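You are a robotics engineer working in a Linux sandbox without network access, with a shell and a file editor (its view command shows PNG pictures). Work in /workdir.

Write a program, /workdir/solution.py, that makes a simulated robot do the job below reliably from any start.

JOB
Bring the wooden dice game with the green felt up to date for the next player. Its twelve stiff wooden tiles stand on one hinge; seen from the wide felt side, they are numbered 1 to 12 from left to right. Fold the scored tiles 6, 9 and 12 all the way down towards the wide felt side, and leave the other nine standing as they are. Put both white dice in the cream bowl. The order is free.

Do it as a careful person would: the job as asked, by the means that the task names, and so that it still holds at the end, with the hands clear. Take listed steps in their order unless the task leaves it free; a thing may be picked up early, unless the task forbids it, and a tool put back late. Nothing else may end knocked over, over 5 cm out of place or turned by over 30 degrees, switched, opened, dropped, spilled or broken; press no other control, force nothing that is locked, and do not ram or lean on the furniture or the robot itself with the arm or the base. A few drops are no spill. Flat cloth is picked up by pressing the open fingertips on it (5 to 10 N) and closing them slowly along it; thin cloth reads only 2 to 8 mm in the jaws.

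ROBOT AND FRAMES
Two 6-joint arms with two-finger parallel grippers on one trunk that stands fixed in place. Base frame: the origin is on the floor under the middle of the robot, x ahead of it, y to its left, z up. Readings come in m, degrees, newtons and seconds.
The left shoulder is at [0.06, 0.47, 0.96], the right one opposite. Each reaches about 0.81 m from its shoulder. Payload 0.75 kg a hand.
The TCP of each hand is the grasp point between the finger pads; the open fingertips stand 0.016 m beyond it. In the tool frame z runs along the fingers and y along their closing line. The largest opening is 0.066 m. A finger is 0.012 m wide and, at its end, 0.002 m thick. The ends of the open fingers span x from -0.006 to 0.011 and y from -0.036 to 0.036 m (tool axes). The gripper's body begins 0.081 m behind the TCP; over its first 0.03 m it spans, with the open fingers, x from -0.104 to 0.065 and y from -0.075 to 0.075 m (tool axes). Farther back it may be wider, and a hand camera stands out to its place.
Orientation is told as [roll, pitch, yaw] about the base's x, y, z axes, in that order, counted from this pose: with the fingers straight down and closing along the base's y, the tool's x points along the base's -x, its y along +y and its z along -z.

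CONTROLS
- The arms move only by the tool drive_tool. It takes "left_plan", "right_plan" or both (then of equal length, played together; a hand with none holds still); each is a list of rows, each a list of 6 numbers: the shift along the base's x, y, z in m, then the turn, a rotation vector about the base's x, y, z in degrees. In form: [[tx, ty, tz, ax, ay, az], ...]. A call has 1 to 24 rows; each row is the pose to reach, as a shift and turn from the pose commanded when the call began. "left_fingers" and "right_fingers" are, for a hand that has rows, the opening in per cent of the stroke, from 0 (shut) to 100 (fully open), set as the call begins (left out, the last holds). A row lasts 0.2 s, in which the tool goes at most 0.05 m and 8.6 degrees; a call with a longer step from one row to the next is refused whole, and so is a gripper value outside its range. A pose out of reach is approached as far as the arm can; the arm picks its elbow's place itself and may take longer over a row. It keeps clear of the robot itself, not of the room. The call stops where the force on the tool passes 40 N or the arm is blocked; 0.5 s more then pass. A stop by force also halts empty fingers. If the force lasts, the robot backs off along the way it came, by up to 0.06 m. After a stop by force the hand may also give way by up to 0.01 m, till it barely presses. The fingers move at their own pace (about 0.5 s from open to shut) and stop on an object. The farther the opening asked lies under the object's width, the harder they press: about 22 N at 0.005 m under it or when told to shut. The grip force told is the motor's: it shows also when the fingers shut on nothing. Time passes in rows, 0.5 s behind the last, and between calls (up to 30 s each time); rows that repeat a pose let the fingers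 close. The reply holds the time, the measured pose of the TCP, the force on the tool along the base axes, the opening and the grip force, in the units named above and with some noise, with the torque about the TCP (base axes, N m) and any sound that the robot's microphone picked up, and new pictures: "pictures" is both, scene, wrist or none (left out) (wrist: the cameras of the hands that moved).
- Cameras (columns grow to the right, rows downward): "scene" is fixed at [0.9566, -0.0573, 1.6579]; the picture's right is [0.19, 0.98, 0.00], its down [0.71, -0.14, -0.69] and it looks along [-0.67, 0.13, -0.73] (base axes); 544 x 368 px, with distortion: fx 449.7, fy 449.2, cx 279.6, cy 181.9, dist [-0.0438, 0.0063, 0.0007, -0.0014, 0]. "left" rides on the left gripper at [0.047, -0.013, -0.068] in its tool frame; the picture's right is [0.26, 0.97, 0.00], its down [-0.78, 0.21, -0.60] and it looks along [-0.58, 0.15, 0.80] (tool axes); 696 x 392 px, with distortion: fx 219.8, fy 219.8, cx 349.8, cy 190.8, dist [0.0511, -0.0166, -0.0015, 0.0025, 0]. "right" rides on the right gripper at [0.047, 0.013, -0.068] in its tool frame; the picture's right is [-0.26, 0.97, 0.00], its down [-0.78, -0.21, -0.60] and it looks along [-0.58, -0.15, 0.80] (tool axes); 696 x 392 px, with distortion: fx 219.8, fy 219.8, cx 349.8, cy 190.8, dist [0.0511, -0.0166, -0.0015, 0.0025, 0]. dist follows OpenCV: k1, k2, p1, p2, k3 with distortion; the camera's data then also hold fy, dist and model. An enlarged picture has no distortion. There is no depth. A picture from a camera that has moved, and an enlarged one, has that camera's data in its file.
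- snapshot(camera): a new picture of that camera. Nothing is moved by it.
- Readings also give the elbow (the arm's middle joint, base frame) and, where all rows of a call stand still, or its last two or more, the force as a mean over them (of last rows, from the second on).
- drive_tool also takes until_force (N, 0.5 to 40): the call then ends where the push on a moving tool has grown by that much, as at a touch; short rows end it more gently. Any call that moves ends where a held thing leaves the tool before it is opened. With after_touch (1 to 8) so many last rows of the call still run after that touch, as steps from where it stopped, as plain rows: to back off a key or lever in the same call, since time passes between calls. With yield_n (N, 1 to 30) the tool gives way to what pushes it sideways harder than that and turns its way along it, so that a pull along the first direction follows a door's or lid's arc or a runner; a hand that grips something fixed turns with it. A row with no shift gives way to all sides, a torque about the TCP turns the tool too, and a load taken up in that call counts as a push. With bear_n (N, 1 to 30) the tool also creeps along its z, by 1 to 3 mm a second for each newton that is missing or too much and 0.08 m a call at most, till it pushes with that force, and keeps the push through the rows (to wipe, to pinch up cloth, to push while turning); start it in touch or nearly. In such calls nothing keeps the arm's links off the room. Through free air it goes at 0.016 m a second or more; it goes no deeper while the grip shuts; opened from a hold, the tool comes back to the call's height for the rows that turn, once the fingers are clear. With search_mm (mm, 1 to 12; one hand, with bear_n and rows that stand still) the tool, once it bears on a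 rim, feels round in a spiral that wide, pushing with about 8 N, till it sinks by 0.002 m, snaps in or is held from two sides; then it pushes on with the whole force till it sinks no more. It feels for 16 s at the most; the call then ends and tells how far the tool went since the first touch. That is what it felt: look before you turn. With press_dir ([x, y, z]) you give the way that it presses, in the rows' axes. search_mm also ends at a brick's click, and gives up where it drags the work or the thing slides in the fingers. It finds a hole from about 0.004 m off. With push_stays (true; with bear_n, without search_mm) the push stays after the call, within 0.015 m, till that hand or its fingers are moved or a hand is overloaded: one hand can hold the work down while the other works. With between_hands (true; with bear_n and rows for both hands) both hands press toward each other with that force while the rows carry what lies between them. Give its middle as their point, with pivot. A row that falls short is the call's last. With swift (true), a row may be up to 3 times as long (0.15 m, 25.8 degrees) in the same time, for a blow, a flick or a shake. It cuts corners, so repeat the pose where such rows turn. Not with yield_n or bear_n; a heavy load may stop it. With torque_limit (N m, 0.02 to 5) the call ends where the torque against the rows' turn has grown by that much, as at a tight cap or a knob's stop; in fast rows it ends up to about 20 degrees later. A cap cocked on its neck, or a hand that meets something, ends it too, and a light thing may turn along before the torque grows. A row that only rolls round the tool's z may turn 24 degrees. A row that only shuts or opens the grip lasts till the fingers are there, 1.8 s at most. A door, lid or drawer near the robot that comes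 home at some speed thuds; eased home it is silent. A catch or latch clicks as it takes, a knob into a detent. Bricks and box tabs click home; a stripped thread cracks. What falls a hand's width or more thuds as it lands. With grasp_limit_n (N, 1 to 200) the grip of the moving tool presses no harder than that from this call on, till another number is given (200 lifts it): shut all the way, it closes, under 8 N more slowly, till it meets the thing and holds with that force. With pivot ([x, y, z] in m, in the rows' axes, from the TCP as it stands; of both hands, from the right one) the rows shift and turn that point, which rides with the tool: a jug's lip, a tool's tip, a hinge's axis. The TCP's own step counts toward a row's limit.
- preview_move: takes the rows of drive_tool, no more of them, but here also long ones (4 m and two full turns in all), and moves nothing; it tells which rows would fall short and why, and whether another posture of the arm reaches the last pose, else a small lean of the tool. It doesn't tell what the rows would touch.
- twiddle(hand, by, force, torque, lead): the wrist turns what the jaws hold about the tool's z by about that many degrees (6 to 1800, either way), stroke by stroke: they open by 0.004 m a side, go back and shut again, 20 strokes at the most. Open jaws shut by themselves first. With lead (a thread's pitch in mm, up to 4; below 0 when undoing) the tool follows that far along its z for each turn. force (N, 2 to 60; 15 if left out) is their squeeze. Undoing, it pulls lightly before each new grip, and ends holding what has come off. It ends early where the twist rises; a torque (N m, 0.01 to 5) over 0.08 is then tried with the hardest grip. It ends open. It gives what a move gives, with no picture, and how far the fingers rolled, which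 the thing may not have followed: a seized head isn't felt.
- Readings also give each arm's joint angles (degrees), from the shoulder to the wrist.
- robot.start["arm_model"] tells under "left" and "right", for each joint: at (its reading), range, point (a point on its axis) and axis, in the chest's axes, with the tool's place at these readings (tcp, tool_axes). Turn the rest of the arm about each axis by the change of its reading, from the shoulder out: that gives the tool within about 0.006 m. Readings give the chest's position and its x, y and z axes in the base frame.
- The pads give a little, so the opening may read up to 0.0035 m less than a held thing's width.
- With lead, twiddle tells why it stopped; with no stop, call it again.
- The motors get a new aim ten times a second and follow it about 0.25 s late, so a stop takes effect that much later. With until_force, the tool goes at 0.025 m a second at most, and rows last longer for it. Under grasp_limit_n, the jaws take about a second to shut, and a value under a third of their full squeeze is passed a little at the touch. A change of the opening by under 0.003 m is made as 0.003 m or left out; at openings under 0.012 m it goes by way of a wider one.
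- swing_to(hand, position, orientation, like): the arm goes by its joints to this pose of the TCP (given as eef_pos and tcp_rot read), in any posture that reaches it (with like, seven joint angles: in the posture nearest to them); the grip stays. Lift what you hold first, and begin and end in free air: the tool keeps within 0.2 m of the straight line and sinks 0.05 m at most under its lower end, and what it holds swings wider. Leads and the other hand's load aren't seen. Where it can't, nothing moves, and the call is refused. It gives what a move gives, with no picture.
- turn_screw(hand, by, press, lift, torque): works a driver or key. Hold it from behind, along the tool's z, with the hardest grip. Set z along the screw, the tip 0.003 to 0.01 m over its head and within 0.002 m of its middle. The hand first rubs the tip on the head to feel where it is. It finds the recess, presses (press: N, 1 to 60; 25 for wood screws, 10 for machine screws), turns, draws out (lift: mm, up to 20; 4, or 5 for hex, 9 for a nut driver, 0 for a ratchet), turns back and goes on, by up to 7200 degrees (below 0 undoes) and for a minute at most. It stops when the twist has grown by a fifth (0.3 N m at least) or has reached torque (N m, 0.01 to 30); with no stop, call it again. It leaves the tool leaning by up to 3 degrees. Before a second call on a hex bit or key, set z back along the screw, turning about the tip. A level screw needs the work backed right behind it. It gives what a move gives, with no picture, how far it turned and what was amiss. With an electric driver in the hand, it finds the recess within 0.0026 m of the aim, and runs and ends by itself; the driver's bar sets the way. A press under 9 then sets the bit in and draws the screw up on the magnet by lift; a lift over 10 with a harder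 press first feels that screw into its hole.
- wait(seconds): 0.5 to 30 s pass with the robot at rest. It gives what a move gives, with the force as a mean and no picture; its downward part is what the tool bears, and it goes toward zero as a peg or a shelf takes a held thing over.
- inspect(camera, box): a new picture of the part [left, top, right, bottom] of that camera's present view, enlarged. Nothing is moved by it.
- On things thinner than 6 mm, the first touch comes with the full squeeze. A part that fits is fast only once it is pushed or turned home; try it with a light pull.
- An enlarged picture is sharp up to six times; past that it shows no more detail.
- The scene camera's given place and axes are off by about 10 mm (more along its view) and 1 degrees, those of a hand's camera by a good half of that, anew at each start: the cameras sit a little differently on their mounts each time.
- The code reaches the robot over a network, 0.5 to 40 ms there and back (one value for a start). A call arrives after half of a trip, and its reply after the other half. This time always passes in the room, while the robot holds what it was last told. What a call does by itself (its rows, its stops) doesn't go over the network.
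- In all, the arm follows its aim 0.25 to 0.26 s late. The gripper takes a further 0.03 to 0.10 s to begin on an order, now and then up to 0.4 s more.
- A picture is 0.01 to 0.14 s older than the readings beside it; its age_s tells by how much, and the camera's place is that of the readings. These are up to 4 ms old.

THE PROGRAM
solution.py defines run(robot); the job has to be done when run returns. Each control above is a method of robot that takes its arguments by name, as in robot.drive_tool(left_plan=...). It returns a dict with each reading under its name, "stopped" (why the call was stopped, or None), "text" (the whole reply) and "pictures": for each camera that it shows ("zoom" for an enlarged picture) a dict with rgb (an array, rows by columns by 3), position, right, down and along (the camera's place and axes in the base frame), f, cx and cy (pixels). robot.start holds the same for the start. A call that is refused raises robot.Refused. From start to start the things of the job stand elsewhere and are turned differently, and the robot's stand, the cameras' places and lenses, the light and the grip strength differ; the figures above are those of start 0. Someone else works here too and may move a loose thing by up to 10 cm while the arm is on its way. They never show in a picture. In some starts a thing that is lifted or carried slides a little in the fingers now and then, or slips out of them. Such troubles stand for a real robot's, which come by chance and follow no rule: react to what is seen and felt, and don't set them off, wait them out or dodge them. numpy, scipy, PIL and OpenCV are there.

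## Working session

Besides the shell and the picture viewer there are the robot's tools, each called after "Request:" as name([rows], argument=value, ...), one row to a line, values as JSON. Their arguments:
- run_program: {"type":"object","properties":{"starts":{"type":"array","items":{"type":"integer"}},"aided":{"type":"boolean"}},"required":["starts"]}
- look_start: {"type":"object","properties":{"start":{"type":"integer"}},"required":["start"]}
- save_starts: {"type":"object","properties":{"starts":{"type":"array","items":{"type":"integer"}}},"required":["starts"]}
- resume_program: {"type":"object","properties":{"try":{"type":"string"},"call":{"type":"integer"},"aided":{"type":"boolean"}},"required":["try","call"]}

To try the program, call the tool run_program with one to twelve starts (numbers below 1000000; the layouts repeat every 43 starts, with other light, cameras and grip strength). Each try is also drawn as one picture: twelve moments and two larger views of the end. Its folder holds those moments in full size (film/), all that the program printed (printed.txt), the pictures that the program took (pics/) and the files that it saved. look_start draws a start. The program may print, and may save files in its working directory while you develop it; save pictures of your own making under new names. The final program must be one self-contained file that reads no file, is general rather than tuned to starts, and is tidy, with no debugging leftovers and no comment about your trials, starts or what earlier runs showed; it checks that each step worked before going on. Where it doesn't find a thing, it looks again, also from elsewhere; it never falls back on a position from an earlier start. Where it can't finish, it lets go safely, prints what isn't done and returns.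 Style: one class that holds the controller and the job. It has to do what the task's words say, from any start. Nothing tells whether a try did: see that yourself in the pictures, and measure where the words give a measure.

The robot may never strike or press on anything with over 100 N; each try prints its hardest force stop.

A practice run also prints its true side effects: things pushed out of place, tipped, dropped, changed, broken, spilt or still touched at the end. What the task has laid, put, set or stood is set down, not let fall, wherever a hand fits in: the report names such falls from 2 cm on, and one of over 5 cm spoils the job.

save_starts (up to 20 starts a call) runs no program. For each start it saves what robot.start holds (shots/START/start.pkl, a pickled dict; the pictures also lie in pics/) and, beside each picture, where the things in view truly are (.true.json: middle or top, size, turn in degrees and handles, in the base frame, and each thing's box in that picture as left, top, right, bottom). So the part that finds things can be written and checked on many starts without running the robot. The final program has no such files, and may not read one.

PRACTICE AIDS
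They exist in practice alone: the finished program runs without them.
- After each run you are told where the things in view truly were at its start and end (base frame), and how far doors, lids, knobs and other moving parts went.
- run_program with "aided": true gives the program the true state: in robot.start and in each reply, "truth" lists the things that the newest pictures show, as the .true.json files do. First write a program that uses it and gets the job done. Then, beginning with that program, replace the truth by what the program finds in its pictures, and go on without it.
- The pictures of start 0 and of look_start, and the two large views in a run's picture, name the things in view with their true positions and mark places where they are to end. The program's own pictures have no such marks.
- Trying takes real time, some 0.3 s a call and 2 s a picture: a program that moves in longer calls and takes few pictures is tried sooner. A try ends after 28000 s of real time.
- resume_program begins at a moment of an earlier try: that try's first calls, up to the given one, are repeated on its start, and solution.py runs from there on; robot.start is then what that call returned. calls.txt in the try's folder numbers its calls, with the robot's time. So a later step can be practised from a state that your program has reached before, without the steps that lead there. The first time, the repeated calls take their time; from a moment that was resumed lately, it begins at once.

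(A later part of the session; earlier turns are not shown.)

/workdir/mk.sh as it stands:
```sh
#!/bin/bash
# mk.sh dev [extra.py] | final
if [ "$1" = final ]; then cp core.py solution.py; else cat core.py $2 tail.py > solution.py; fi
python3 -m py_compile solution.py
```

```bash
cd /workdir && wc core.py && sed -n 1,420p core.py
```

```text
  997  5848 49575 core.py
"""Fold tiles 6, 9 and 12 of the dice game and put both dice in the bowl.

Things are found by fitting their known shapes to the edges in the pictures.
Each hand camera is first calibrated on its own fingers, so that a thing is
measured from the fingertip itself, and the fingertip is then steered there on
the arm's readings. Lengths are in metres, angles in radians unless named.
"""
from types import SimpleNamespace

import cv2
import numpy as np
from scipy.ndimage import map_coordinates, maximum_filter
from scipy.spatial.transform import Rotation

SCORED = (12, 9, 6)
DICE = 2
HANDS = ("left", "right")
SIDE = {"left": 1, "right": -1}
UP = np.array([0.0, 0.0, 1.0])

# The hand, in the tool frame.
STRAIGHT_DOWN = np.diag([-1.0, 1.0, -1.0])
TIP = np.array([0.002, 0.0, 0.016])
STROKE = 0.066
CAMERA_PLACE = {hand: np.array([0.0475, -0.0125 * s, -0.0675]) for hand, s in SIDE.items()}
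CAMERA_AXES = {
    hand: Rotation.from_matrix([[0.2561 * s, -0.7759, -0.5765],
                                [0.9666, 0.2056 * s, 0.1527 * s],
                                [-0.0007, -0.5964, 0.8027]]).as_matrix()
    for hand, s in SIDE.items()}

# The game. Its origin lies under its middle, x runs from the hinge across the
# wide felt and y from tile 1 to tile 12.
GAME_HALF = np.array([0.11, 0.17])
FELT_HALF = np.array([0.0955, 0.156])
FELT_HEIGHT = 0.0075
WALL_OFFSET, WALL_HEIGHT, WALL_ROUND = 0.0081, 0.030, 0.005
HINGE = np.array([-0.070, 0.0, 0.028])
TILE_PITCH = 0.026
TILE_LOW = np.array([-0.0046, -0.0115, -0.0047])
TILE_HIGH = np.array([0.0046, 0.0115, 0.0434])
TILE_LEAN_DEG, FOLDED_DEG = 20.0, 120.0
# The fingertip's way round the hinge (x, z), from behind a tile to flat on it.
FOLD_PATH = ((-0.036, 0.030), (-0.014, 0.031), (0.008, 0.029), (0.023, 0.020),
             (0.032, 0.007), (0.034, -0.004))

DIE_HALF, DIE_ROUND = 0.008, 0.0025
BOWL_RADIUS, BOWL_HEIGHT = 0.069, 0.061
# The bowl's inner wall (radius, height).
BOWL_WALL = np.array([[0.0, 0.009], [0.026, 0.009], [0.040, 0.016], [0.051, 0.027],
                      [0.058, 0.039], [0.063, 0.051], [0.068, 0.061]])

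COUNTER_GUESS = 0.92
TRAVEL_HEIGHT = 0.115
PICK_OPENING, RELEASE_OPENING = 0.044, 0.028
# The part of the counter that is searched, as a grid.
CELL = 0.002
GRID = np.stack(np.meshgrid(np.arange(0.20, 0.86, CELL), np.arange(-0.80, 0.70, CELL),
                            indexing="ij"), -1)


# ---------------------------------------------------------------- geometry

def turn(vector):
    return Rotation.from_rotvec(vector).as_matrix()


def turn_of(matrix):
    return Rotation.from_matrix(matrix).as_rotvec()


def unit(vectors):
    return vectors / (np.linalg.norm(vectors, axis=-1, keepdims=True) + 1e-12)


def flat(angle):
    return np.stack([np.cos(angle), np.sin(angle), np.zeros_like(angle)], -1)


def bearing(vector):
    return np.arctan2(vector[1], vector[0])


def apart(a, b):
    """The horizontal distance between two points."""
    return np.linalg.norm((a - b)[..., :2], axis=-1)


def leaning(heading, tilt_deg, toward):
    """The tool with its camera facing `heading` and its tip swung out `toward` a bearing."""
    return turn(np.radians(tilt_deg) * flat(toward - np.pi / 2)) @ turn(heading * UP) @ STRAIGHT_DOWN


def box_distance(points, low, high):
    beyond = np.maximum(low - points, points - high)
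    return np.linalg.norm(np.maximum(beyond, 0), axis=-1) + np.minimum(beyond.max(-1), 0)


def tile_frame(number, angle_deg):
    """The hinge point and the axes of a tile, in the game's frame."""
    return (HINGE + [0, (number - 6.5) * TILE_PITCH, 0],
            turn([0, np.radians(angle_deg - TILE_LEAN_DEG), 0]))


def finger_hulls(opening):
    """The corners of the convex parts of both fingers: a wedge and a bulge each."""
    wedge = [[x, y, 0.017] for x in (-0.002, 0.0105) for y in (-0.001, 0.002)]
    wedge += [[x, y, -0.035] for x in (-0.020, 0.021) for y in (-0.001, 0.023)]
    bulge = [[x, y, z] for x in (-0.020, 0.021) for y, z in
             ((0, -0.028), (0.021, -0.028), (0.029, -0.036), (0.031, -0.045), (0.031, -0.06), (0, -0.06))]
    return [(np.array(part) + [0, opening / 2, 0]) * [1, side, 1]
            for side in (-1, 1) for part in (wedge, bulge)]


def hand_points(hand, opening):
    """Points on the hand's surface above the fingertips, measured from TIP."""
    points = []
    for wedge, bulge in np.array(finger_hulls(opening), dtype=object).reshape(2, 2):
        points += [wedge[:4] + share * (wedge[4:] - wedge[:4]) for share in np.linspace(0.25, 1, 6)]
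        points += [bulge, bulge[[3, 9]] - 0.03 * UP]
    block = np.array([[x, y, z] for x in (-1, 0, 1) for y in (-1, 0, 1) for z in (-1, 0, 1)])
    points.append(CAMERA_PLACE[hand] + [0.005, 0, -0.007] + block * 0.012)
    points.append([[x, y, -0.081] for x in (-0.035, 0, 0.035) for y in np.linspace(-0.075, 0.075, 7)])
    points.append([[x, y, -0.081] for x in (-0.104, -0.07) for y in (-0.025, 0, 0.025)])
    return np.vstack(points) - TIP


# ---------------------------------------------------------------- pictures

def project(view, points):
    local = (points - view.pos) @ view.rot
    x, y = np.moveaxis(local[..., :2] / np.maximum(local[..., 2:], 1e-4), -1, 0)
    k1, k2, p1, p2, k3 = view.dist
    r = np.minimum(x * x + y * y, 3.6)
    gain = 1 + r * (k1 + r * (k2 + r * k3))
    return view.centre + view.focal * np.stack([x * gain + 2 * p1 * x * y + p2 * (r + 2 * x * x),
                                                y * gain + 2 * p2 * x * y + p1 * (r + 2 * y * y)], -1)


def rays(view, pixels):
    lens = np.array([[view.focal[0], 0, view.centre[0]], [0, view.focal[1], view.centre[1]], [0, 0, 1]])
    plane = cv2.undistortPoints(np.array(pixels, float).reshape(-1, 1, 2), lens, view.dist)[:, 0]
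    return np.c_[plane, np.ones(len(plane))] @ view.rot.T


def on_plane(view, pixels, height):
    directions = rays(view, pixels)
    return view.pos + directions * (height - view.pos[2]) / np.minimum(directions[:, 2:], -1e-6)


def in_sight(view, points):
    """Which points lie in the picture and not behind the fingers."""
    pixels = project(view, points)
    inside = ((pixels > 3) & (pixels < np.array(view.hidden.shape[::-1]) - 4)).all(-1)
    index = np.where(inside[..., None], pixels, 0).astype(int)
    return inside & ((points - view.pos) @ view.rot[:, 2] > 0.015) & ~view.hidden[index[..., 1], index[..., 0]]


def pixels_per_metre(view, point):
    return view.focal[0] / max((point - view.pos) @ view.rot[:, 2], 0.02)


def sample(image, pixels):
    return map_coordinates(image, [pixels[..., 1], pixels[..., 0]], order=1, mode="nearest")


def edge_normals(view, points, tangents, toward=None):
    """Unit normals of edges in the picture, on the side that `toward` points to."""
    pixels = project(view, points)
    normals = unit((project(view, points + 1e-4 * tangents) - pixels)[:, ::-1] * [1, -1])
    if toward is not None:
        normals *= np.sign(((project(view, points + 1e-4 * toward) - pixels) * normals).sum(1))[:, None]
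    return normals


def find_steps(image, pixels, normals, radius):
    """Where the image rises most along each normal, and by how much."""
    along = np.arange(-radius - 1.5, radius + 1.51, 0.5)
    values = sample(image, pixels[:, None] + along[:, None] * normals[:, None])
    rise = (values[:, 4:] + values[:, 3:-1] - values[:, 1:-3] - values[:, :-4]) / 2
    along = along[2:-2]
    best = 1 + np.argmax((rise * (1 - 0.5 * (along / (radius + 0.5)) ** 2))[:, 1:-1], 1)
    before, peak, after = (rise[np.arange(len(best)), best + k] for k in (-1, 0, 1))
    between = (before - after) / np.minimum(before - 2 * peak + after, -1e-9)
    return along[best] + 0.25 * np.clip(between, -1, 1), peak


def best_shift(view, edges, shifts, gap):
    """The shift that puts a group of edges on the most contrast, and that contrast."""
    points, normals, image, least = edges
    pixels = project(view, points + shifts[:, None])
    contrast = sample(image, pixels + gap * normals) - sample(image, pixels - gap * normals)
    score = np.clip(contrast, -3 * least, 3 * least).sum(1)
    return shifts[np.argmax(score)], score.max()


def fit_edges(view, origin, rot, outline, radii, spread, pivot=None):
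    """Fit a shape's place to the picture's edges.

    `outline(view, origin, rot)` gives groups of (points, normals, image, least
    rise). The unknowns, with their prior `spread`, are the shape's shift (3),
    its turn about the vertical (1) and the camera's turn about `pivot` (3).
    """
    pivot = view.pivot if pivot is None else pivot
    weight = 1 / np.array(spread, float) ** 2

    def placed(x):
        return pivot + turn(x[4:]) @ (origin + x[:3] - pivot), turn(x[4:]) @ turn(x[3] * UP) @ rot

    x = np.zeros(7)
    good = np.zeros(0, bool)
    for radius in radii:
        at, axes = placed(x)
        groups = []
        for points, normals, image, least in outline(view, at, axes):
            pixels = project(view, points)
            offset, rise = find_steps(image, pixels, normals, radius)
            groups.append(((points - at) @ axes, normals, pixels + offset[:, None] * normals, rise > least))
        local, normals, targets, clear = (np.concatenate(part) for part in zip(*groups))

        def misses(x):
            at, axes = placed(x)
            return ((project(view, at + local @ axes.T) - targets) * normals).sum(1)

        scale = max(0.7, radius / 4)
        for _ in range(3):
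            miss = misses(x)
            slope = np.stack([(misses(x + 1e-6 * e) - miss) / 1e-6 for e in np.eye(7)], 1)
            trust = clear / (scale ** 2 + miss ** 2) / 4
            x = x - np.linalg.solve(slope.T @ (trust[:, None] * slope) + np.diag(weight),
                                    slope.T @ (trust * miss) + weight * x)
        good = clear & (np.abs(misses(x)) < radius / 2)
    return SimpleNamespace(origin=origin + x[:3], rot=turn(x[3] * UP) @ rot, skew=x[4:], seen=placed(x),
                           count=int(good.sum()), share=good.sum() / max(len(good), 1))


def from_above(view, image, height):
    """An image resampled on the search grid at a height; NaN where it isn't seen."""
    points = np.dstack([GRID, np.full(GRID.shape[:2], height)])
    return np.where(in_sight(view, points), sample(image, project(view, points)), np.nan).astype(np.float32)


def pale_spots(view, height, inner, outer, skip, least):
    """Places that are paler at radius `inner` than at `outer` nearly all round, best first."""
    plan = from_above(view, view.blue, height)
    seen = np.isfinite(plan)
    plan = np.where(seen, cv2.blur(np.nan_to_num(plan), (3, 3))
                    / np.maximum(cv2.blur(seen.astype(np.float32), (3, 3)), 0.1), np.nan)
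    pad = int(outer / CELL) + 1
    padded = np.pad(plan, pad, constant_values=np.nan)

    def shifted(offset):
        i, j = np.round(offset[:2] / CELL).astype(int) + pad
        return padded[i:i + plan.shape[0], j:j + plan.shape[1]]

    contrast = np.sort([shifted(inner * way) - shifted(outer * way)
                        for way in flat(np.arange(20) * np.pi / 10)], axis=0)
    score = np.where(np.isfinite(contrast[11]), contrast[skip], 0)
    score = cv2.GaussianBlur(score.astype(np.float32), (0, 0), 0.8)
    peaks = np.argwhere((score == maximum_filter(score, 11)) & (score > least))
    return [np.r_[GRID[i, j], height] for i, j in sorted(peaks, key=lambda p: -score[p[0], p[1]])]


# ---------------------------------------------------------------- outlines

def finger_outline(opening):
    """The three straight silhouette edges of each open fingertip."""
    lines = (([0.0094, 0.0002, 0.0161], [0.205, 0.422, -1], [1, 0.3, 1], np.linspace(0.002, 0.028, 14)),
             ([0.0094, 0.0002, 0.0161], [-1, 0, 0], [0, -1, 0.3], np.linspace(0.0015, 0.009, 6)),
             ([-0.0009, 0.0002, 0.0161], [-0.33, 0.085, -1], [-0.3, -1, 0], np.linspace(0.002, 0.034, 14)))
    table = np.array([np.array([np.add(start, np.multiply(way, step)) + [0, opening / 2, 0], way, out])
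                      * [1, side, 1] for side in (-1, 1) for start, way, out, steps in lines for step in steps])

    def outline(view, origin, rot):
        points, tangents, outward = np.moveaxis(table @ rot.T, 1, 0)
        points = points + origin
        return [(points, edge_normals(view, points, tangents, outward), view.light, 0.15)]
    return outline


def die_outline(view, origin, rot):
    ball = unit(np.array([p for p in np.ndindex(4, 4, 4) if any(p)], float))
    cloud = np.vstack([(DIE_HALF - DIE_ROUND + DIE_ROUND * ball) * (2 * np.array(corner) - 1)
                       for corner in np.ndindex(2, 2, 2)]) @ rot.T + origin
    hull = cv2.convexHull(project(view, cloud).astype(np.float32), returnPoints=False)[:, 0]
    ring = cloud[np.r_[hull, hull[0]]]
    length = np.r_[0, np.cumsum(np.linalg.norm(np.diff(project(view, ring), axis=0), axis=1))]
    steps = np.linspace(0, length[-1], 72, endpoint=False)
    points = np.stack([np.interp(steps, length, axis) for axis in ring.T], 1)
    normals = edge_normals(view, points, np.roll(points, 1, 0) - np.roll(points, -1, 0), origin - points)
    seen = in_sight(view, points)
    return [(points[seen], normals[seen], view.white, 0.03)]


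def rim_outline(view, origin, rot):
    spokes = flat(np.linspace(0, 2 * np.pi, 120, endpoint=False)) @ rot.T
    points = origin + BOWL_HEIGHT * rot[:, 2] + BOWL_RADIUS * spokes
    normals = edge_normals(view, points, np.cross(rot[:, 2], spokes), -spokes)
    seen = in_sight(view, points)
    return [(points[seen], normals[seen], view.blue, 0.04)]


def hits_box(eye, directions, low, high):
    first, second = (low - eye) / (directions + 1e-12), (high - eye) / (directions + 1e-12)
    return np.maximum(np.minimum(first, second).max(-1), 0) < np.maximum(first, second).min(-1)


def hits_tile(eye, directions, number, angle_deg):
    hinge, axes = tile_frame(number, angle_deg)
    return hits_box((eye - hinge) @ axes, directions @ axes, TILE_LOW, TILE_HIGH)


def meets_felt(eye, directions, angles):
    """Which rays, in the game's frame, reach the felt past the walls and the given tiles."""
    spot = eye + directions * (FELT_HEIGHT - eye[2]) / np.minimum(directions[:, 2:], -1e-6)
    felt = (np.abs(spot[:, :2]) < FELT_HALF).all(1)
    for k in (0, 1):
        across, down = unit(directions[:, [k, 2]]).T
        for side in (-1, 1):
            wall = side * (FELT_HALF[k] + WALL_OFFSET)
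            felt &= side * ((eye[k] - wall) * down + (WALL_HEIGHT - eye[2]) * across) > WALL_ROUND
    for number, angle in angles.items():
        felt[felt] = ~hits_tile(eye, directions[felt], number, angle)
    return felt


def game_outline(angles, with_gaps):
    """The borders of the felt as it is seen, and the gaps between the tiles' tops."""
    def outline(view, origin, rot):
        eye = (view.pos - origin) @ rot
        borders, gaps = [], []
        for k, side in ((0, -1), (0, 1), (1, -1), (1, 1)):
            across, along = np.eye(3)[k], np.eye(3)[1 - k]
            crest = side * (FELT_HALF[k] + WALL_OFFSET) * across + WALL_HEIGHT * UP
            sight = unit((crest - eye) * (across + UP))
            crest = crest + side * WALL_ROUND * (sight[2] * across - sight[k] * UP)
            for start in (side * FELT_HALF[k] * across + FELT_HEIGHT * UP, crest):
                borders += [(start + step * along, along)
                            for step in np.linspace(-1, 1, 70 - 24 * k) * (FELT_HALF[1 - k] - 0.006)]
        for number, angle in angles.items():
            hinge, axes = tile_frame(number, angle)
            front, side_way, up = axes.T
            half, width, length = TILE_HIGH
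            for edge in (half * front + length * up, -half * front + length * up, half * front + TILE_LOW[2] * up):
                borders += [(hinge + edge + step * side_way, side_way) for step in np.linspace(-0.008, 0.008, 4)]
            for side in (-1, 1):
                flank = hinge + side * width * side_way
                if angle > 45:
                    borders += [(flank + face * half * front + step * up, up)
                                for face in (-1, 1) for step in np.linspace(0.012, 0.039, 4)]
                else:
                    gaps += [(flank + (length - 0.0003) * up + step * front, front, -side * side_way)
                             for step in (-0.002, 0, 0.002)]

        points, tangents = np.moveaxis(np.array(borders) @ rot.T, 1, 0)
        seen = in_sight(view, points + origin)
        points, tangents = points[seen] + origin, tangents[seen]
        if not len(points):
            return [(points, np.zeros((0, 2)), view.green, 0.1)]
        pixels, normals = project(view, points), edge_normals(view, points, tangents)
        a, b, c, d = (meets_felt(eye, rays(view, pixels + step * normals) @ rot, angles)
                      for step in (-2, -0.3, 0.3, 2))
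        border = (a == b) & (c == d) & (a != d)
        groups = [(points[border], (normals * np.where(d, 1, -1)[:, None])[border], view.green, 0.1)]
        if with_gaps and gaps:
            points, tangents, inward = np.moveaxis(np.array(gaps) @ rot.T, 1, 0)
            points = points + origin
            normals = edge_normals(view, points, tangents, inward)
            width = ((project(view, points + TILE_PITCH * inward) - project(view, points)) * normals).sum(1)
            seen = in_sight(view, points) & (width > 12)
            groups.append((points[seen], normals[seen], view.light, 0.08))
        return groups
    return outline


def tile_angles(view, origin, rot, angles):
    """The angle of each tile that the picture shows well, from the felt that it covers."""
    rows, columns = np.nonzero(~view.hidden)
    keep = (rows + columns) % 2 == 0
    rows, columns = rows[keep], columns[keep]
    eye, directions = (view.pos - origin) @ rot, rays(view, np.c_[columns, rows]) @ rot
    over_felt = meets_felt(eye, directions, {})
    directions = directions[over_felt]
    covered = np.where(view.green[rows, columns][over_felt] < 0.1, 1, -1)
    choices = np.arange(0, FOLDED_DEG + 1, 2.5)
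    found = {}
    for number in 2 * sorted(angles):
        hinge = tile_frame(number, 0)[0]
        near = hits_box(eye - hinge, directions, np.array([-0.021, -0.012, -0.014]), np.array([0.045, 0.012, 0.045]))
        others = {n: a for n, a in {**angles, **found}.items() if n != number}
        near[near] = meets_felt(eye, directions[near], others)
        hit = np.array([hits_tile(eye, directions[near], number, angle) for angle in choices])
        score = hit @ covered[near]
        best = np.argmax(score)
        rivals = np.abs(choices - choices[best]) >= 15
        if score[best] - score[rivals].max() >= 15:
            found[number] = choices[best]
    return found


def dark_spots(view, region):
    """The middles of the small dark marks within a mask."""
    size = 2 * int(view.rgb.shape[0] / 30) + 1
    bright = view.rgb.max(2)
    ground = cv2.morphologyEx(bright, cv2.MORPH_CLOSE, np.ones((size, size), np.uint8))
    count, _, stats, middles = cv2.connectedComponentsWithStats(((bright < 0.6 * ground) & region).astype(np.uint8))
    return middles[1:][stats[1:, cv2.CC_STAT_AREA] >= 3]


def polygon_mask(view, points):
    mask = np.zeros(view.rgb.shape[:2], np.uint8)
    if len(points):
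        corners = np.clip(project(view, points), -4000, 4000).round().astype(np.int32)
        cv2.fillConvexPoly(mask, cv2.convexHull(corners), 1)
    return mask > 0


# ---------------------------------------------------------------- the job

class DiceGameJob:
```

```bash
cd /workdir && sed -n 420,720p core.py
```

```text
class DiceGameJob:
    def __init__(self, robot):
        self.robot = robot
        self.state = robot.start
        self.arm = {}
        for hand in HANDS:
            model = robot.start["arm_model"][hand]
            shoulder, elbow, wrist = (np.array(model["point"][k]) for k in (1, 3, 5))
            self.arm[hand] = SimpleNamespace(
                shoulder=shoulder + robot.start["chest position"],
                span=np.linalg.norm(elbow - shoulder) + np.linalg.norm(wrist - elbow),
                hand_length=np.linalg.norm(np.array(model["tcp"]) - wrist) + TIP[2],
                wrist_limit=np.radians(model["range"][5][1]),
                camera_place=CAMERA_PLACE[hand], camera_axes=CAMERA_AXES[hand],
                calibrated=False, bias=np.eye(3), holding=False)
        self.counter = COUNTER_GUESS
        self.game = None
        self.angles = {number: 0.0 for number in range(1, 13)}
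        self.bowl = None
        self.dice = []
        self.placed = 0

    # ------------------------------------------------------------ moving

    def pose(self, hand):
        """The fingertip's place and the tool's axes, the latter with the measured bias."""
        read = Rotation.from_euler("xyz", self.state[hand + "_tcp_rot"], degrees=True).as_matrix() @ STRAIGHT_DOWN
        return self.state[hand + "_eef_pos"] + read @ TIP, self.arm[hand].bias @ read

    def opening(self, hand):
        return self.state[hand + "_opening"]

    def drive(self, hand, rows, **options):
        self.state = self.robot.drive_tool(**{hand + "_plan": [list(map(float, row)) for row in rows]}, **options)
        if self.arm[hand].holding and self.opening(hand) < DIE_HALF:
            self.arm[hand].holding = False
            raise RuntimeError("the die slipped out of the fingers")
        return self.state["stopped"]

    def grip(self, hand, opening):
        if abs(self.opening(hand) - opening) > 0.002:
            self.drive(hand, np.zeros((4, 6)), **{hand + "_fingers": 100 * opening / STROKE})

    def move(self, hand, tip, rot, within=0.006, tries=5, step=0.03):
        """Bring the fingertip to a place, adding what the soft joints fall short by."""
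        stops = 0
        for _ in range(tries):
            now, now_rot = self.pose(hand)
            spin = np.degrees(turn_of(self.arm[hand].bias.T @ rot @ now_rot.T @ self.arm[hand].bias))
            if np.linalg.norm(tip - now) < within and np.linalg.norm(spin) < 2.5:
                break
            shift = tip - now - (rot - now_rot) @ TIP
            count = int(max(np.linalg.norm(shift) / step, np.linalg.norm(spin) / 7)) + 1
            if self.drive(hand, np.outer(np.arange(1, min(count, 24) + 1) / count, np.r_[shift, spin])):
                stops += 1
                if stops > 1:
                    raise RuntimeError("the %s arm was stopped: %s" % (hand, self.state["stopped"]))
        return np.linalg.norm(tip - self.pose(hand)[0])

    def above(self, tip, rot, height=TRAVEL_HEIGHT):
        """The point back along the fingers that lies at a height over the counter."""
        return tip + rot[:, 2] * (self.counter + height - tip[2]) / rot[2, 2]

    def rise(self, hand):
        tip, rot = self.pose(hand)
        if tip[2] < self.counter + TRAVEL_HEIGHT - 0.02:
            goal = self.above(tip, rot)
            while self.strain(hand, goal, rot) > 10 and apart(goal, tip) < 0.15:
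                goal = goal - 0.005 * flat(self.azimuth(hand, goal))
            if self.move(hand, goal, rot, within=0.01, step=0.02) > 0.025:
                raise RuntimeError("the %s hand does not come up" % hand)

    def travel(self, hand, tip, rot):
        """Go to a pose above the things, with the other hand out of the way."""
        other = HANDS[1 - HANDS.index(hand)]
        if apart(self.pose(other)[0], tip) < 0.4 and apart(self.pose(other)[0], self.rest(other)) > 0.05:
            self.park(other)
        self.rise(hand)
        self.move(hand, tip, rot)

    def rest(self, hand):
        return self.arm[hand].shoulder * [1, 1, 0] + [0.24, 0, self.counter + 0.22]

    def park(self, hand):
        self.rise(hand)
        self.move(hand, self.rest(hand), STRAIGHT_DOWN, within=0.015)

    # ------------------------------------------------------------ planning

    def azimuth(self, hand, point):
        return bearing(point - self.arm[hand].shoulder)

    def nearer_hand(self, point):
        return min(HANDS, key=lambda hand: apart(point, self.arm[hand].shoulder))

    def strain(self, hand, tips, rot):
        """A cost that grows as the arm nears its full stretch or the wrist its stop."""
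        arm = self.arm[hand]
        fingers = arm.bias.T @ rot[:, 2]
        wrist = tips - arm.hand_length * fingers - arm.shoulder
        span = np.linalg.norm(wrist, axis=-1)
        pitch = np.arcsin(wrist[..., 2] / span) - np.arccos(np.minimum(span / arm.span, 1))
        forearm = unit(wrist * [1, 1, 0]) * np.cos(pitch)[..., None] + np.sin(pitch)[..., None] * UP
        bend = np.arccos(forearm @ fingers)
        return (np.maximum(span - (arm.span - 0.04), 0) / 0.02) ** 2 \
            + (np.maximum(span - (arm.span - 0.008), 0) / 0.001) ** 2 \
            + np.degrees(np.maximum(bend - (arm.wrist_limit - 0.08), 0)) ** 2

    def clearance(self, points, tile=None):
        """How far points are from the counter, the game (but for one tile), the bowl and the dice."""
        gap = points[..., 2] - self.counter
        if self.game is not None:
            local = (points - self.game.origin) @ self.game.rot
            top = FELT_HEIGHT if tile else WALL_HEIGHT + WALL_ROUND
            gap = np.minimum(gap, box_distance(local, np.r_[-GAME_HALF, 0], np.r_[GAME_HALF, top]))
            if gap.min() < 0.06:
                for number, angle in self.angles.items():
                    if number != tile:
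                        hinge, axes = tile_frame(number, angle)
                        gap = np.minimum(gap, box_distance((local - hinge) @ axes, TILE_LOW, TILE_HIGH))
        if self.bowl is not None:
            section = np.stack([apart(points, self.bowl), points[..., 2] - self.bowl[2]], -1)
            wall = np.min([np.linalg.norm(section - a - (b - a) * np.clip(
                (section - a) @ (b - a) / ((b - a) @ (b - a)), 0, 1)[..., None], axis=-1)
                for a, b in zip(BOWL_WALL[:-1], BOWL_WALL[1:])], axis=0)
            under = section[..., 1] < np.interp(section[..., 0], *BOWL_WALL.T, right=-1)
            gap = np.minimum(gap, np.where(under, wall - 0.008, wall))
        return gap

    def cheapest(self, hand, options, opening, tile=None, avoid=()):
        """Of options (cost, tool axes, fingertip path), the best in reach and clear of things."""
        body = hand_points(hand, opening)
        best = SimpleNamespace(cost=np.inf)
        priced = [(cost + self.strain(hand, path, rot).max(), rot, path) for cost, rot, path in options]
        for cost, rot, path in sorted(priced, key=lambda option: option[0]):
            if cost >= best.cost:
                break
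            points = path[:, None] + body @ rot.T
            gap = self.clearance(points, tile).min()
            for point in avoid:
                gap = min(gap, np.linalg.norm(points - point, axis=-1).min() - 0.012)
            cost += (max(0.009 - gap, 0) / 0.003) ** 2
            if cost < best.cost:
                best = SimpleNamespace(cost=cost, rot=rot, path=path, gap=gap, hand=hand)
        return best

    def approach(self, tip, rot):
        """The straight way in along the fingers, from the travel height to a point."""
        return np.array([self.above(tip, rot), tip - 0.04 * rot[:, 2], tip - 0.02 * rot[:, 2], tip])

    def look_from(self, hand, tip, heading=None):
        """Hold the fingertip near a point, as upright as the arm allows."""
        toward = self.azimuth(hand, tip)
        heading = toward if heading is None else heading
        options = [(self.strain(hand, spot, rot) + (tilt / 12) ** 2 + (back / 0.02) ** 2, spot, rot)
                   for tilt in range(0, 45, 4) for rot in [leaning(heading, tilt, toward)]
                   for back in np.arange(0, 0.4, 0.02) for spot in [tip - back * flat(toward)]]
        self.travel(hand, *min(options, key=lambda option: option[0])[1:])

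    # ------------------------------------------------------------ seeing

    def make_view(self, camera, picture):
        """A picture with its camera's best known place, and the images that edges are sought in."""
        red, green, blue = np.moveaxis(cv2.GaussianBlur(picture["rgb"].astype(np.float32), (0, 0), 0.7), -1, 0)
        axes = np.array([picture["right"], picture["down"], picture["along"]]).T
        view = SimpleNamespace(
            camera=camera, rgb=picture["rgb"], pos=np.array(picture["position"], float),
            rot=Rotation.from_matrix(axes).as_matrix(), centre=np.array([picture["cx"], picture["cy"]]),
            focal=np.array([picture["f"], picture.get("fy", picture["f"])]),
            dist=np.array(picture.get("dist", np.zeros(5)), float), hidden=np.zeros(red.shape, bool),
            green=(green - red) / (green + red + 20), light=np.log(red + green + 60),
            white=(blue + 10) / (np.maximum(red, green) + 10), blue=blue / 255)
        view.pivot = view.pos
        if camera in HANDS:
            arm = self.arm[camera]
            read = view.rot @ CAMERA_AXES[camera].T
            view.pivot = view.pos + read @ (TIP - CAMERA_PLACE[camera])
            view.tool = arm.bias @ read
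            view.tcp = view.pivot - view.tool @ TIP
            view.pos, view.rot = view.tcp + view.tool @ arm.camera_place, view.tool @ arm.camera_axes
            for hull in finger_hulls(self.opening(camera)):
                view.hidden |= polygon_mask(view, view.tcp + hull @ view.tool.T)
        return view

    def look(self, camera):
        return self.make_view(camera, self.robot.snapshot(camera=camera)["pictures"][camera])

    def zoom(self, view, point, radius):
        """An enlarged picture of what lies within a radius of a point."""
        size = np.array(view.rgb.shape[1::-1])
        half = size / 2 * np.clip(2 * radius * pixels_per_metre(view, point) / size[1], 1 / 6, 0.98)
        middle = np.clip(project(view, point), half, size - half)
        box = [int(value) for value in np.r_[middle - half, middle + half]]
        return self.make_view(view.camera, self.robot.inspect(camera=view.camera, box=box)["pictures"]["zoom"])

    def calibrate(self, hand):
        """Find how the camera sits on its mount, from the open fingers in its picture."""
        arm = self.arm[hand]
        for aside in (0.15, 0.05, 0.25):
            if arm.calibrated:
                return
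            self.grip(hand, STROKE)
            view = self.look(hand)
            outline = finger_outline(self.opening(hand))
            points, normals, image, least = outline(view, view.tcp, view.tool)[0]
            span = np.arange(-0.0195, 0.02, 0.0013)
            shifts = np.stack(np.meshgrid(span, span, span), -1).reshape(-1, 3)
            shift = best_shift(view, (points[::2], normals[::2], image, least), shifts, 2.5)[0]
            fit = fit_edges(view, view.tcp + shift, view.tool, outline, (8, 6, 4, 3, 2, 2),
                            [0.02] * 3 + [1e-6] + [0.01] * 3, pivot=view.pos)
            if fit.share > 0.85:
                tcp, tool = fit.seen
                arm.camera_place, arm.camera_axes = (view.pos - tcp) @ tool, tool.T @ view.rot
                arm.calibrated = True
            else:
                self.look_from(hand, np.array([0.4, SIDE[hand] * aside, self.counter + 0.16]))
        if not arm.calibrated:
            raise RuntimeError("the %s camera does not show its fingers clearly" % hand)

    def correct_bias(self, view, fit):
        """Things stand upright, so the lean that a fit shows is the hand's own."""
        if view.camera in HANDS:
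            arm = self.arm[view.camera]
            arm.bias = turn(-fit.skew * [1, 1, 0]) @ arm.bias

    def viewpoints(self, near=None):
        """Pictures from one place after another, those closest to a point first."""
        yield self.look("scene")
        spots = [np.array([x, y, self.counter + 0.2]) for x in (0.30, 0.42) for y in (-0.08, 0.12, -0.28, 0.32, -0.48)]
        if near is not None:
            spots.sort(key=lambda spot: apart(spot, near))
        for spot in spots:
            hand = self.nearer_hand(spot)
            self.look_from(hand, spot, self.azimuth(hand, spot) / 3)
            self.calibrate(hand)
            yield self.look(hand)

    def felt_middle(self, view):
        """The middle of the largest green patch on the counter, if it can be the felt."""
        height = self.counter + FELT_HEIGHT
        plan = from_above(view, np.minimum(view.green, 0.6 - view.white + view.green), height) > 0.12
        count, _, stats, middles = cv2.connectedComponentsWithStats(plan.astype(np.uint8))
        if count < 2 or stats[1:, cv2.CC_STAT_AREA].max() * CELL ** 2 < 0.012:
            return None
        column, row = middles[1 + np.argmax(stats[1:, cv2.CC_STAT_AREA])].astype(int)
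        return np.r_[GRID[row, column], self.counter]

    def match_game(self, view, middle):
        """The game's rough place: the turn and shift at which its felt matches the green best."""
        plan = np.nan_to_num(np.sign(from_above(view, view.green, self.counter + FELT_HEIGHT) - 0.1))[::2, ::2]
        half = 56
        plan = np.pad(plan, half)
        span = np.arange(-half, half + 1) * 2 * CELL
        spots = np.stack(np.meshgrid(span, span, [FELT_HEIGHT], indexing="ij"), -1).reshape(-1, 3)
        matches = []
        for yaw in np.radians(np.arange(0, 360, 5)):
            rot = turn(yaw * UP)
            local, eye = spots @ rot, (view.pos - middle) @ rot
            inside = (np.abs(local[:, :2]) < GAME_HALF + 0.015).all(1)
            pattern = np.zeros(len(spots), np.float32)
            pattern[inside] = 2.0 * meets_felt(eye, local[inside] - eye, self.angles) - 1
            score = cv2.matchTemplate(plan, pattern.reshape(len(span), -1), cv2.TM_CCORR)
            row, column = np.unravel_index(np.argmax(score), score.shape)
            matches.append((score.max(), np.r_[GRID[2 * row, 2 * column], self.counter], rot))
        return max(matches, key=lambda match: match[0])[1:]

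    def fit_game(self, view, origin, rot, radii):
        """Measure the game and its tiles in a hand's picture; gives the angles seen, or None."""
        spread = [0.02, 0.02, 0.008, 0.05] + [0.04, 0.04, 1e-6]
        fits = []
        for aside in (0, -0.012, 0.012):
            rough = fit_edges(view, origin + aside * rot[:, 1], rot, game_outline(self.angles, False), radii, spread)
            fits.append(fit_edges(view, *rough.seen, game_outline(self.angles, True), (6, 4, 3, 2, 2), spread))
            fits[-1].skew = turn_of(turn(fits[-1].skew) @ turn(rough.skew))
            if fits[-1].share > 0.8:
                break
        fit = max(fits, key=lambda fit: fit.share)
        if fit.share < 0.6 or fit.count < 80:
            return None
        at, axes = fit.seen
        seen = tile_angles(view, at, axes, self.angles)
        self.angles.update(seen)
        level = turn(np.cross(axes[:, 2], UP))
        self.game = SimpleNamespace(origin=view.pivot + level @ (at - view.pivot), rot=level @ axes)
        self.arm[view.camera].bias = level @ self.arm[view.camera].bias
        return seen

    def find_game(self):
        for view in self.viewpoints(self.game and self.game.origin):
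            middle = self.felt_middle(view)
            if middle is None:
                continue
            hand = self.nearer_hand(middle)
            self.grip(hand, STROKE)
            for back, height in ((0.08, 0.2), (0.11, 0.24)):
                self.look_from(hand, middle + [-back, 0, height], 0.0)
                self.calibrate(hand)
                view = self.look(hand)
                closer = self.felt_middle(view)
                if closer is not None:
                    middle = closer
```

```bash
cd /workdir && sed -n 720,1000p core.py
```

```text
                    middle = closer
                    if self.fit_game(view, *self.match_game(view, middle), (24, 16, 10, 6)) is not None:
                        self.counter = self.game.origin[2]
                        return
        raise RuntimeError("the game is not found")

    def fit_bowl(self, view, near=None):
        """Find the bowl by its rim; tells whether the picture shows it."""
        spots = pale_spots(view, self.counter + BOWL_HEIGHT, BOWL_RADIUS - 0.01, BOWL_RADIUS + 0.01, 3, 0.04)[:3]
        guesses = [spot - BOWL_HEIGHT * UP for spot in spots]
        for guess in guesses if near is None else [near] + guesses:
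            reach = 0.012 * pixels_per_metre(view, guess + BOWL_HEIGHT * UP)
            fit = fit_edges(view, guess * [1, 1, 0] + self.counter * UP, np.eye(3), rim_outline,
                            [max(3, int(reach * share)) for share in (1, 0.7, 0.4, 0.25, 0.15, 0.12)],
                            [0.02, 0.02, 0.003, 1e-6, 0.025, 0.025, 1e-6])
            if fit.share > 0.7 and fit.count >= 45 and abs(fit.origin[2] - self.counter) < 0.012:
                self.bowl = fit.origin
                return True
        return False

    def find_bowl(self):
        if not any(self.fit_bowl(view) for view in self.viewpoints(self.bowl)):
            raise RuntimeError("the bowl is not found")

    def fit_die(self, view, guess):
        """Enlarge a spot and fit a die there; gives the fit, or None if it is no die."""
        if not in_sight(view, guess):
            return None
        view = self.zoom(view, guess, 0.028)
        scale = pixels_per_metre(view, guess) / 1000
        span = np.arange(-0.014, 0.0141, 0.001)
        shifts = np.stack(np.meshgrid(span, span, [0]), -1).reshape(-1, 3)
        starts = []
        for yaw in np.radians(np.arange(0, 90, 11.25)):
            shift, score = best_shift(view, die_outline(view, guess, turn(yaw * UP))[0], shifts, 1.2 * scale)
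            starts.append((score, guess + shift, turn(yaw * UP)))
        fit = fit_edges(view, *max(starts, key=lambda start: start[0])[1:], die_outline,
                        [max(3, int(scale * mm)) for mm in (3, 2, 1.5, 1, 0.7, 0.5)],
                        [0.02, 0.02, 0.006, 0.3, 0.03, 0.03, 1e-6])
        pips = dark_spots(view, polygon_mask(view, die_outline(view, *fit.seen)[0][0]))
        if fit.share < 0.6 or fit.count < 32 or not len(pips) or abs(fit.origin[2] - self.counter - DIE_HALF) > 0.02:
            return None
        fit.view = view
        return fit

    def loose_dice(self, view, near=None):
        """The dice outside the bowl that a picture shows, near a point if one is given."""
        spots = pale_spots(view, self.counter + 1.4 * DIE_HALF, 0.002, 0.024, 2, 0.08)
        spots = [spot - 0.4 * DIE_HALF * UP for spot in spots if not self.in_bowl(spot)]
        if near is not None:
            spots = sorted((spot for spot in spots[:8] if apart(spot, near) < 0.15), key=lambda spot: apart(spot, near))
            spots.insert(len([spot for spot in spots if apart(spot, near) < 0.025]), near)
        for spot in spots[:6]:
            fit = self.fit_die(view, spot)
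            if fit is not None and not self.in_bowl(fit.origin):
                yield fit

    def in_bowl(self, point):
        return self.bowl is not None and apart(point, self.bowl) < 0.045

    def note_die(self, fit):
        self.dice = [die for die in self.dice if apart(die.origin, fit.origin) > 0.02] + [fit]

    def find_dice(self, near=None):
        """Look until a die is seen outside the bowl, and note all that this picture shows."""
        self.dice = []
        for view in self.viewpoints(near):
            for fit in self.loose_dice(view):
                self.note_die(fit)
                if len(self.dice) >= DICE - self.placed:
                    break
            if self.dice:
                return
        raise RuntimeError("no die is found outside the bowl")

    def pips_in_bowl(self, view):
        """The places of the pips that show in the bowl."""
        view = self.zoom(view, self.bowl + 0.02 * UP, 0.05)
        floor = self.bowl + 0.025 * UP + 0.045 * flat(np.linspace(0, 2 * np.pi, 24))
        rim = self.bowl + BOWL_HEIGHT * UP + (BOWL_RADIUS - 0.005) * flat(np.linspace(0, 2 * np.pi, 24))
        fingers = cv2.dilate(view.hidden.astype(np.uint8), np.ones((15, 15), np.uint8)) > 0
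        pips = dark_spots(view, polygon_mask(view, floor) & polygon_mask(view, rim) & ~fingers)
        height = self.bowl[2] + BOWL_WALL[0, 1] + 1.5 * DIE_HALF
        return on_plane(view, pips, height) if len(pips) else np.zeros((0, 3))

    # ------------------------------------------------------------ tiles

    def at_tile(self, number, path):
        """Points (x, z) from a tile's hinge, in the base frame."""
        local = tile_frame(number, 0)[0] + np.insert(np.array(path, float), 1, 0, axis=-1)
        return self.game.origin + local @ self.game.rot.T

    def plan_stroke(self, number, path):
        """The hand and its lean for a stroke at a tile."""
        points = self.at_tile(number, [(-0.02, 0.095), *path])
        plans = []
        for hand in HANDS:
            toward, facing = self.azimuth(hand, points[-1]), bearing(self.game.rot[:, 0])
            if np.cos(facing - toward) < 0:
                facing += np.pi
            options = [((tilt / 15) ** 2 + (twist / 15) ** 2, leaning(facing + np.radians(twist), tilt, way), points)
                       for tilt in range(0, 37, 3) for twist in (-15, 0, 15) for way in (toward, facing)]
            plans.append(self.cheapest(hand, options, 0.0, tile=number))
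        return min(plans, key=lambda plan: plan.cost)

    def check_tile(self, hand, number, rot):
        """Hover over a tile and measure the game from there; gives the angles seen."""
        for _ in range(4):
            hover = self.at_tile(number, (-0.02, 0.095))
            self.travel(hand, hover, rot)
            self.calibrate(hand)
            self.grip(hand, 0.0)
            seen = self.fit_game(self.look(hand), self.game.origin, self.game.rot, (16, 10, 6))
            if seen is None:
                self.find_game()
            elif np.linalg.norm(self.at_tile(number, (-0.02, 0.095)) - hover) < 0.015:
                return seen
        raise RuntimeError("tile %d cannot be made out" % number)

    def push_tile(self, number, path):
        """Set the shut fingertips at the start of a path and push the tile along it."""
        plan = self.plan_stroke(number, path)
        hand, rot = plan.hand, plan.rot
        if plan.cost > 30:
            raise RuntimeError("tile %d is out of reach" % number)
        self.check_tile(hand, number, rot)
        self.move(hand, self.at_tile(number, (path[0][0], 0.056)), rot, within=0.003)
        if self.fit_game(self.look(hand), self.game.origin, self.game.rot, (10, 6)) is None:
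            raise RuntimeError("the game is not where it was seen")
        if self.move(hand, self.at_tile(number, path[0]), rot, within=0.002, tries=7, step=0.01) > 0.005:
            raise RuntimeError("the fingertips do not get to tile %d" % number)
        for point in path[1:]:
            self.move(hand, self.at_tile(number, point), rot, within=0.003, tries=3, step=0.006)
        self.move(hand, self.at_tile(number, (path[-1][0], 0.07)), rot, within=0.01, step=0.015)
        return self.check_tile(hand, number, rot)

    def tiles_wrong(self):
        return [number for number in sorted(self.angles, reverse=True)
                if abs(self.angles[number] - (FOLDED_DEG if number in SCORED else 0)) > 8]

    def set_tiles(self):
        for number in SCORED:
            self.push_tile(number, FOLD_PATH)

    # ------------------------------------------------------------ dice

    def plan_pick(self, hand, die):
        """The lean at which the jaws close on two faces of a die."""
        toward = self.azimuth(hand, die.origin)
        options = []
        for face in bearing(die.rot[:, 0]) + np.arange(4) * np.pi / 2:
            for twist in (0, -10, 10):
                heading = face + np.radians(twist)
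                if np.cos(heading - toward) > -0.2:
                    for tilt in range(0, 41, 4):
                        rot = leaning(heading, tilt, heading)
                        cost = (tilt / 16) ** 2 + (twist / 8) ** 2 + 2 * (1 - np.cos(heading - toward))
                        options.append((cost, rot, self.approach(self.grasp_point(die, rot), rot)))
        others = [other.origin for other in self.dice if apart(other.origin, die.origin) > 0.012]
        return self.cheapest(hand, options, PICK_OPENING, avoid=others)

    @staticmethod
    def grasp_point(die, rot):
        return die.origin + 0.0045 * rot[:, 2]

    def plan_release(self, hand, pips=()):
        """Where in the bowl, and at what lean, to set a die down."""
        toward = self.azimuth(hand, self.bowl)
        spots = [self.bowl + radius * way for radius in (0.012, 0.022, 0.032)
                 for way in flat(toward + np.arange(8) * np.pi / 4)]
        options = []
        for tilt in range(0, 45, 4):
            for twist in (-30, -15, 0, 15, 30):
                rot = leaning(toward + np.radians(twist), tilt, toward)
                for spot in spots:
                    radius = apart(spot, self.bowl)
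                    crowding = sum([max(0.022 - apart(spot, pip), 0) / 0.003 for pip in pips]) / max(len(pips), 1)
                    floor = np.interp(radius + DIE_HALF / 2, *BOWL_WALL.T)
                    for drop in (0.003, 0.008, 0.013):
                        tip = spot + (floor + DIE_HALF + drop) * UP + 0.0045 * rot[:, 2]
                        cost = ((tilt / 20) ** 2 + (twist / 30) ** 2 + (radius / 0.025) ** 2
                                + ((floor - BOWL_WALL[0, 1] + drop) / 0.007) ** 2 + crowding ** 2)
                        options.append((cost, rot, self.approach(tip, rot)))
        return self.cheapest(hand, options, RELEASE_OPENING, avoid=pips)

    def pick(self, hand, die):
        """Close in on a die, looking again at every stage, and lift it."""
        self.grip(hand, STROKE)
        for _ in range(4):
            plan = self.plan_pick(hand, die)
            if plan.cost > 30:
                raise RuntimeError("the die is out of the %s hand's reach" % hand)
            self.travel(hand, plan.path[0], plan.rot)
            self.calibrate(hand)
            seen = next(self.loose_dice(self.look(hand), die.origin), None)
            if seen is None:
                raise RuntimeError("the die is not where it was seen")
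            self.correct_bias(seen.view, seen)
            self.dice = [other for other in self.dice if other is not die]
            self.note_die(seen)
            settled, die = apart(seen.origin, die.origin) < 0.012, seen
            if settled:
                break
        plan = self.plan_pick(hand, die)
        self.grip(hand, PICK_OPENING)
        self.move(hand, plan.path[0], plan.rot, within=0.01)
        for back, allowed in ((0.035, 0.012), (0.012, 0.006)):
            self.move(hand, self.grasp_point(die, plan.rot) - back * plan.rot[:, 2], plan.rot, within=0.003, step=0.015)
            seen = self.fit_die(self.look(hand), die.origin)
            if seen is None or apart(seen.origin, die.origin) > allowed:
                raise RuntimeError("the die is not where it was seen")
            die = seen
        self.counter = die.origin[2] - DIE_HALF
        self.move(hand, self.grasp_point(die, plan.rot), plan.rot, within=0.0015, step=0.006)
        self.grip(hand, 0.0)
        if not DIE_HALF < self.opening(hand) < 2.5 * DIE_HALF:
            self.grip(hand, PICK_OPENING)
            raise RuntimeError("the fingers did not close on the die")
        self.arm[hand].holding = True
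        self.dice = [other for other in self.dice if apart(other.origin, die.origin) > 0.012]
        self.rise(hand)

    def release(self, hand):
        self.arm[hand].holding = False
        self.grip(hand, RELEASE_OPENING)
        self.rise(hand)

    def put_in_bowl(self, hand):
        plan = self.plan_release(hand)
        for _ in range(5):
            if plan.cost > 40:
                raise RuntimeError("the bowl is out of the %s hand's reach" % hand)
            self.travel(hand, plan.path[0], plan.rot)
            view, before = self.look(hand), self.bowl
            if not self.fit_bowl(view, before):
                self.find_bowl()
                plan = self.plan_release(hand)
                continue
            plan = self.plan_release(hand, self.pips_in_bowl(view))
            if apart(self.bowl, before) > 0.012:
                continue
            self.move(hand, plan.path[0], plan.rot, within=0.01)
            self.move(hand, self.above(plan.path[-1], plan.rot, BOWL_HEIGHT + 0.015), plan.rot, within=0.004)
            before = self.bowl
            if not self.fit_bowl(self.look(hand), before) or apart(self.bowl, before) > 0.01:
                continue
            self.move(hand, plan.path[-1] + self.bowl - before, plan.rot, within=0.002, tries=4, step=0.01)
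            self.release(hand)
            self.grip(hand, STROKE)
            view = self.look(hand)
            self.fit_bowl(view, self.bowl)
            self.pips_in_bowl(view)
            self.placed += 1
            return
        raise RuntimeError("the bowl cannot be made out")

    def move_die(self):
        self.find_bowl()
        self.find_dice()
        die = self.dice[0]
        hand = min(HANDS, key=lambda hand: self.plan_pick(hand, die).cost + self.plan_release(hand).cost)
        self.pick(hand, die)
        self.put_in_bowl(hand)
        self.park(hand)

    # ------------------------------------------------------------ the whole

    def run(self):
        self.find_game()
        self.set_tiles()
        for hand in HANDS:
            self.park(hand)
        while self.placed < DICE:
            self.move_die()


def run(robot):
    DiceGameJob(robot).run()
```

View /workdir/start0/pics/000_scene.png

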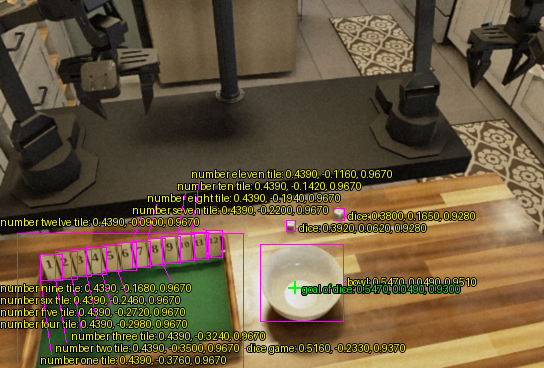

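```bash
cd /workdir && ./mk.sh dev && echo ok
```

```text
ok
```

Request:
run_program(starts=[0])

```text
start 0: the program ran to its end; ended at 163 s after 173 calls; force stops 1, the hardest at 40 N; side effects: none; picture: runs/006_start0/film.png
truly, at the start (base frame, m): number twelve tile middle [0.439, -0.09, 0.967], turned to -0.0 degrees (shut 0.0, open 120.0); number nine tile middle [0.439, -0.168, 0.967], turned to -0.0 degrees (shut 0.0, open 120.0); number six tile middle [0.439, -0.246, 0.967], turned to -0.0 degrees (shut 0.0, open 120.0); dice middle [0.392, 0.062, 0.928], turned -105.0 degrees; bowl middle [0.547, 0.049, 0.951], turned -76.0 degrees; dice middle [0.38, 0.165, 0.928], turned -136.0 degrees; number seven tile middle [0.439, -0.22, 0.967], turned to -0.0 degrees (shut 0.0, open 120.0); number eight tile middle [0.439, -0.194, 0.967], turned to -0.0 degrees (shut 0.0, open 120.0); number five tile middle [0.439, -0.272, 0.967], turned to -0.0 degrees (shut 0.0, open 120.0); number ten tile middle [0.439, -0.142, 0.967], turned to -0.0 degrees (shut 0.0, open 120.0); number four tile middle [0.439, -0.298, 0.967], turned to -0.0 degrees (shut 0.0, open 120.0); number eleven tile middle [0.439, -0.116, 0.967], turned to -0.0 degrees (shut 0.0, open 120.0); number three tile middle [0.439, -0.324, 0.967], turned to -0.0 degrees (shut 0.0, open 120.0); number two tile middle [0.439, -0.35, 0.967], turned to -0.0 degrees (shut 0.0, open 120.0); number one tile middle [0.439, -0.376, 0.967], turned to -0.0 degrees (shut 0.0, open 120.0); dice game middle [0.516, -0.233, 0.937], turned 90.0 degrees
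truly, at the end (base frame, m): number twelve tile middle [0.464, -0.091, 0.944], turned to 120.0 degrees (shut 0.0, open 120.0); number nine tile middle [0.465, -0.169, 0.944], turned to 120.0 degrees (shut 0.0, open 120.0); number six tile middle [0.465, -0.247, 0.944], turned to 120.0 degrees (shut 0.0, open 120.0); dice middle [0.558, 0.059, 0.935], turned -141.0 degrees; bowl middle [0.547, 0.049, 0.951], turned -76.0 degrees; dice middle [0.549, 0.033, 0.935], turned -107.0 degrees; number one tile middle [0.438, -0.377, 0.967], turned to -0.0 degrees (shut 0.0, open 120.0); number two tile middle [0.438, -0.351, 0.967], turned to -0.0 degrees (shut 0.0, open 120.0); number three tile middle [0.438, -0.325, 0.967], turned to -0.0 degrees (shut 0.0, open 120.0); number four tile middle [0.438, -0.299, 0.967], turned to -0.0 degrees (shut 0.0, open 120.0); number five tile middle [0.438, -0.273, 0.967], turned to -0.0 degrees (shut 0.0, open 120.0); number seven tile middle [0.438, -0.221, 0.967], turned to -0.0 degrees (shut 0.0, open 120.0); number eight tile middle [0.438, -0.195, 0.967], turned to -0.0 degrees (shut 0.0, open 120.0); dice game middle [0.515, -0.234, 0.937], turned 90.0 degrees; number ten tile middle [0.437, -0.143, 0.967], turned to -0.0 degrees (shut 0.0, open 120.0); number eleven tile middle [0.437, -0.117, 0.967], turned to -0.0 degrees (shut 0.0, open 120.0)
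truly, parts that move: number twelve tile turns from 0 (shut) to 120 (open) degrees: -0 at the start, -0 to 120 on the way, 120 at the end; number nine tile turns from 0 (shut) to 120 (open) degrees: -0 at the start, -0 to 120 on the way, 120 at the end; number six tile turns from 0 (shut) to 120 (open) degrees: -0 at the start, -0 to 120 on the way, 120 at the end; number seven tile turns from 0 (shut) to 120 (open) degrees: -0 at the start, -0 to -0 on the way, -0 at the end; number eight tile turns from 0 (shut) to 120 (open) degrees: -0 at the start, -0 to -0 on the way, -0 at the end; number five tile turns from 0 (shut) to 120 (open) degrees: -0 at the start, -0 to -0 on the way, -0 at the end; number ten tile turns from 0 (shut) to 120 (open) degrees: -0 at the start, -0 to -0 on the way, -0 at the end; number four tile turns from 0 (shut) to 120 (open) degrees: -0 at the start, -0 to -0 on the way, -0 at the end
```

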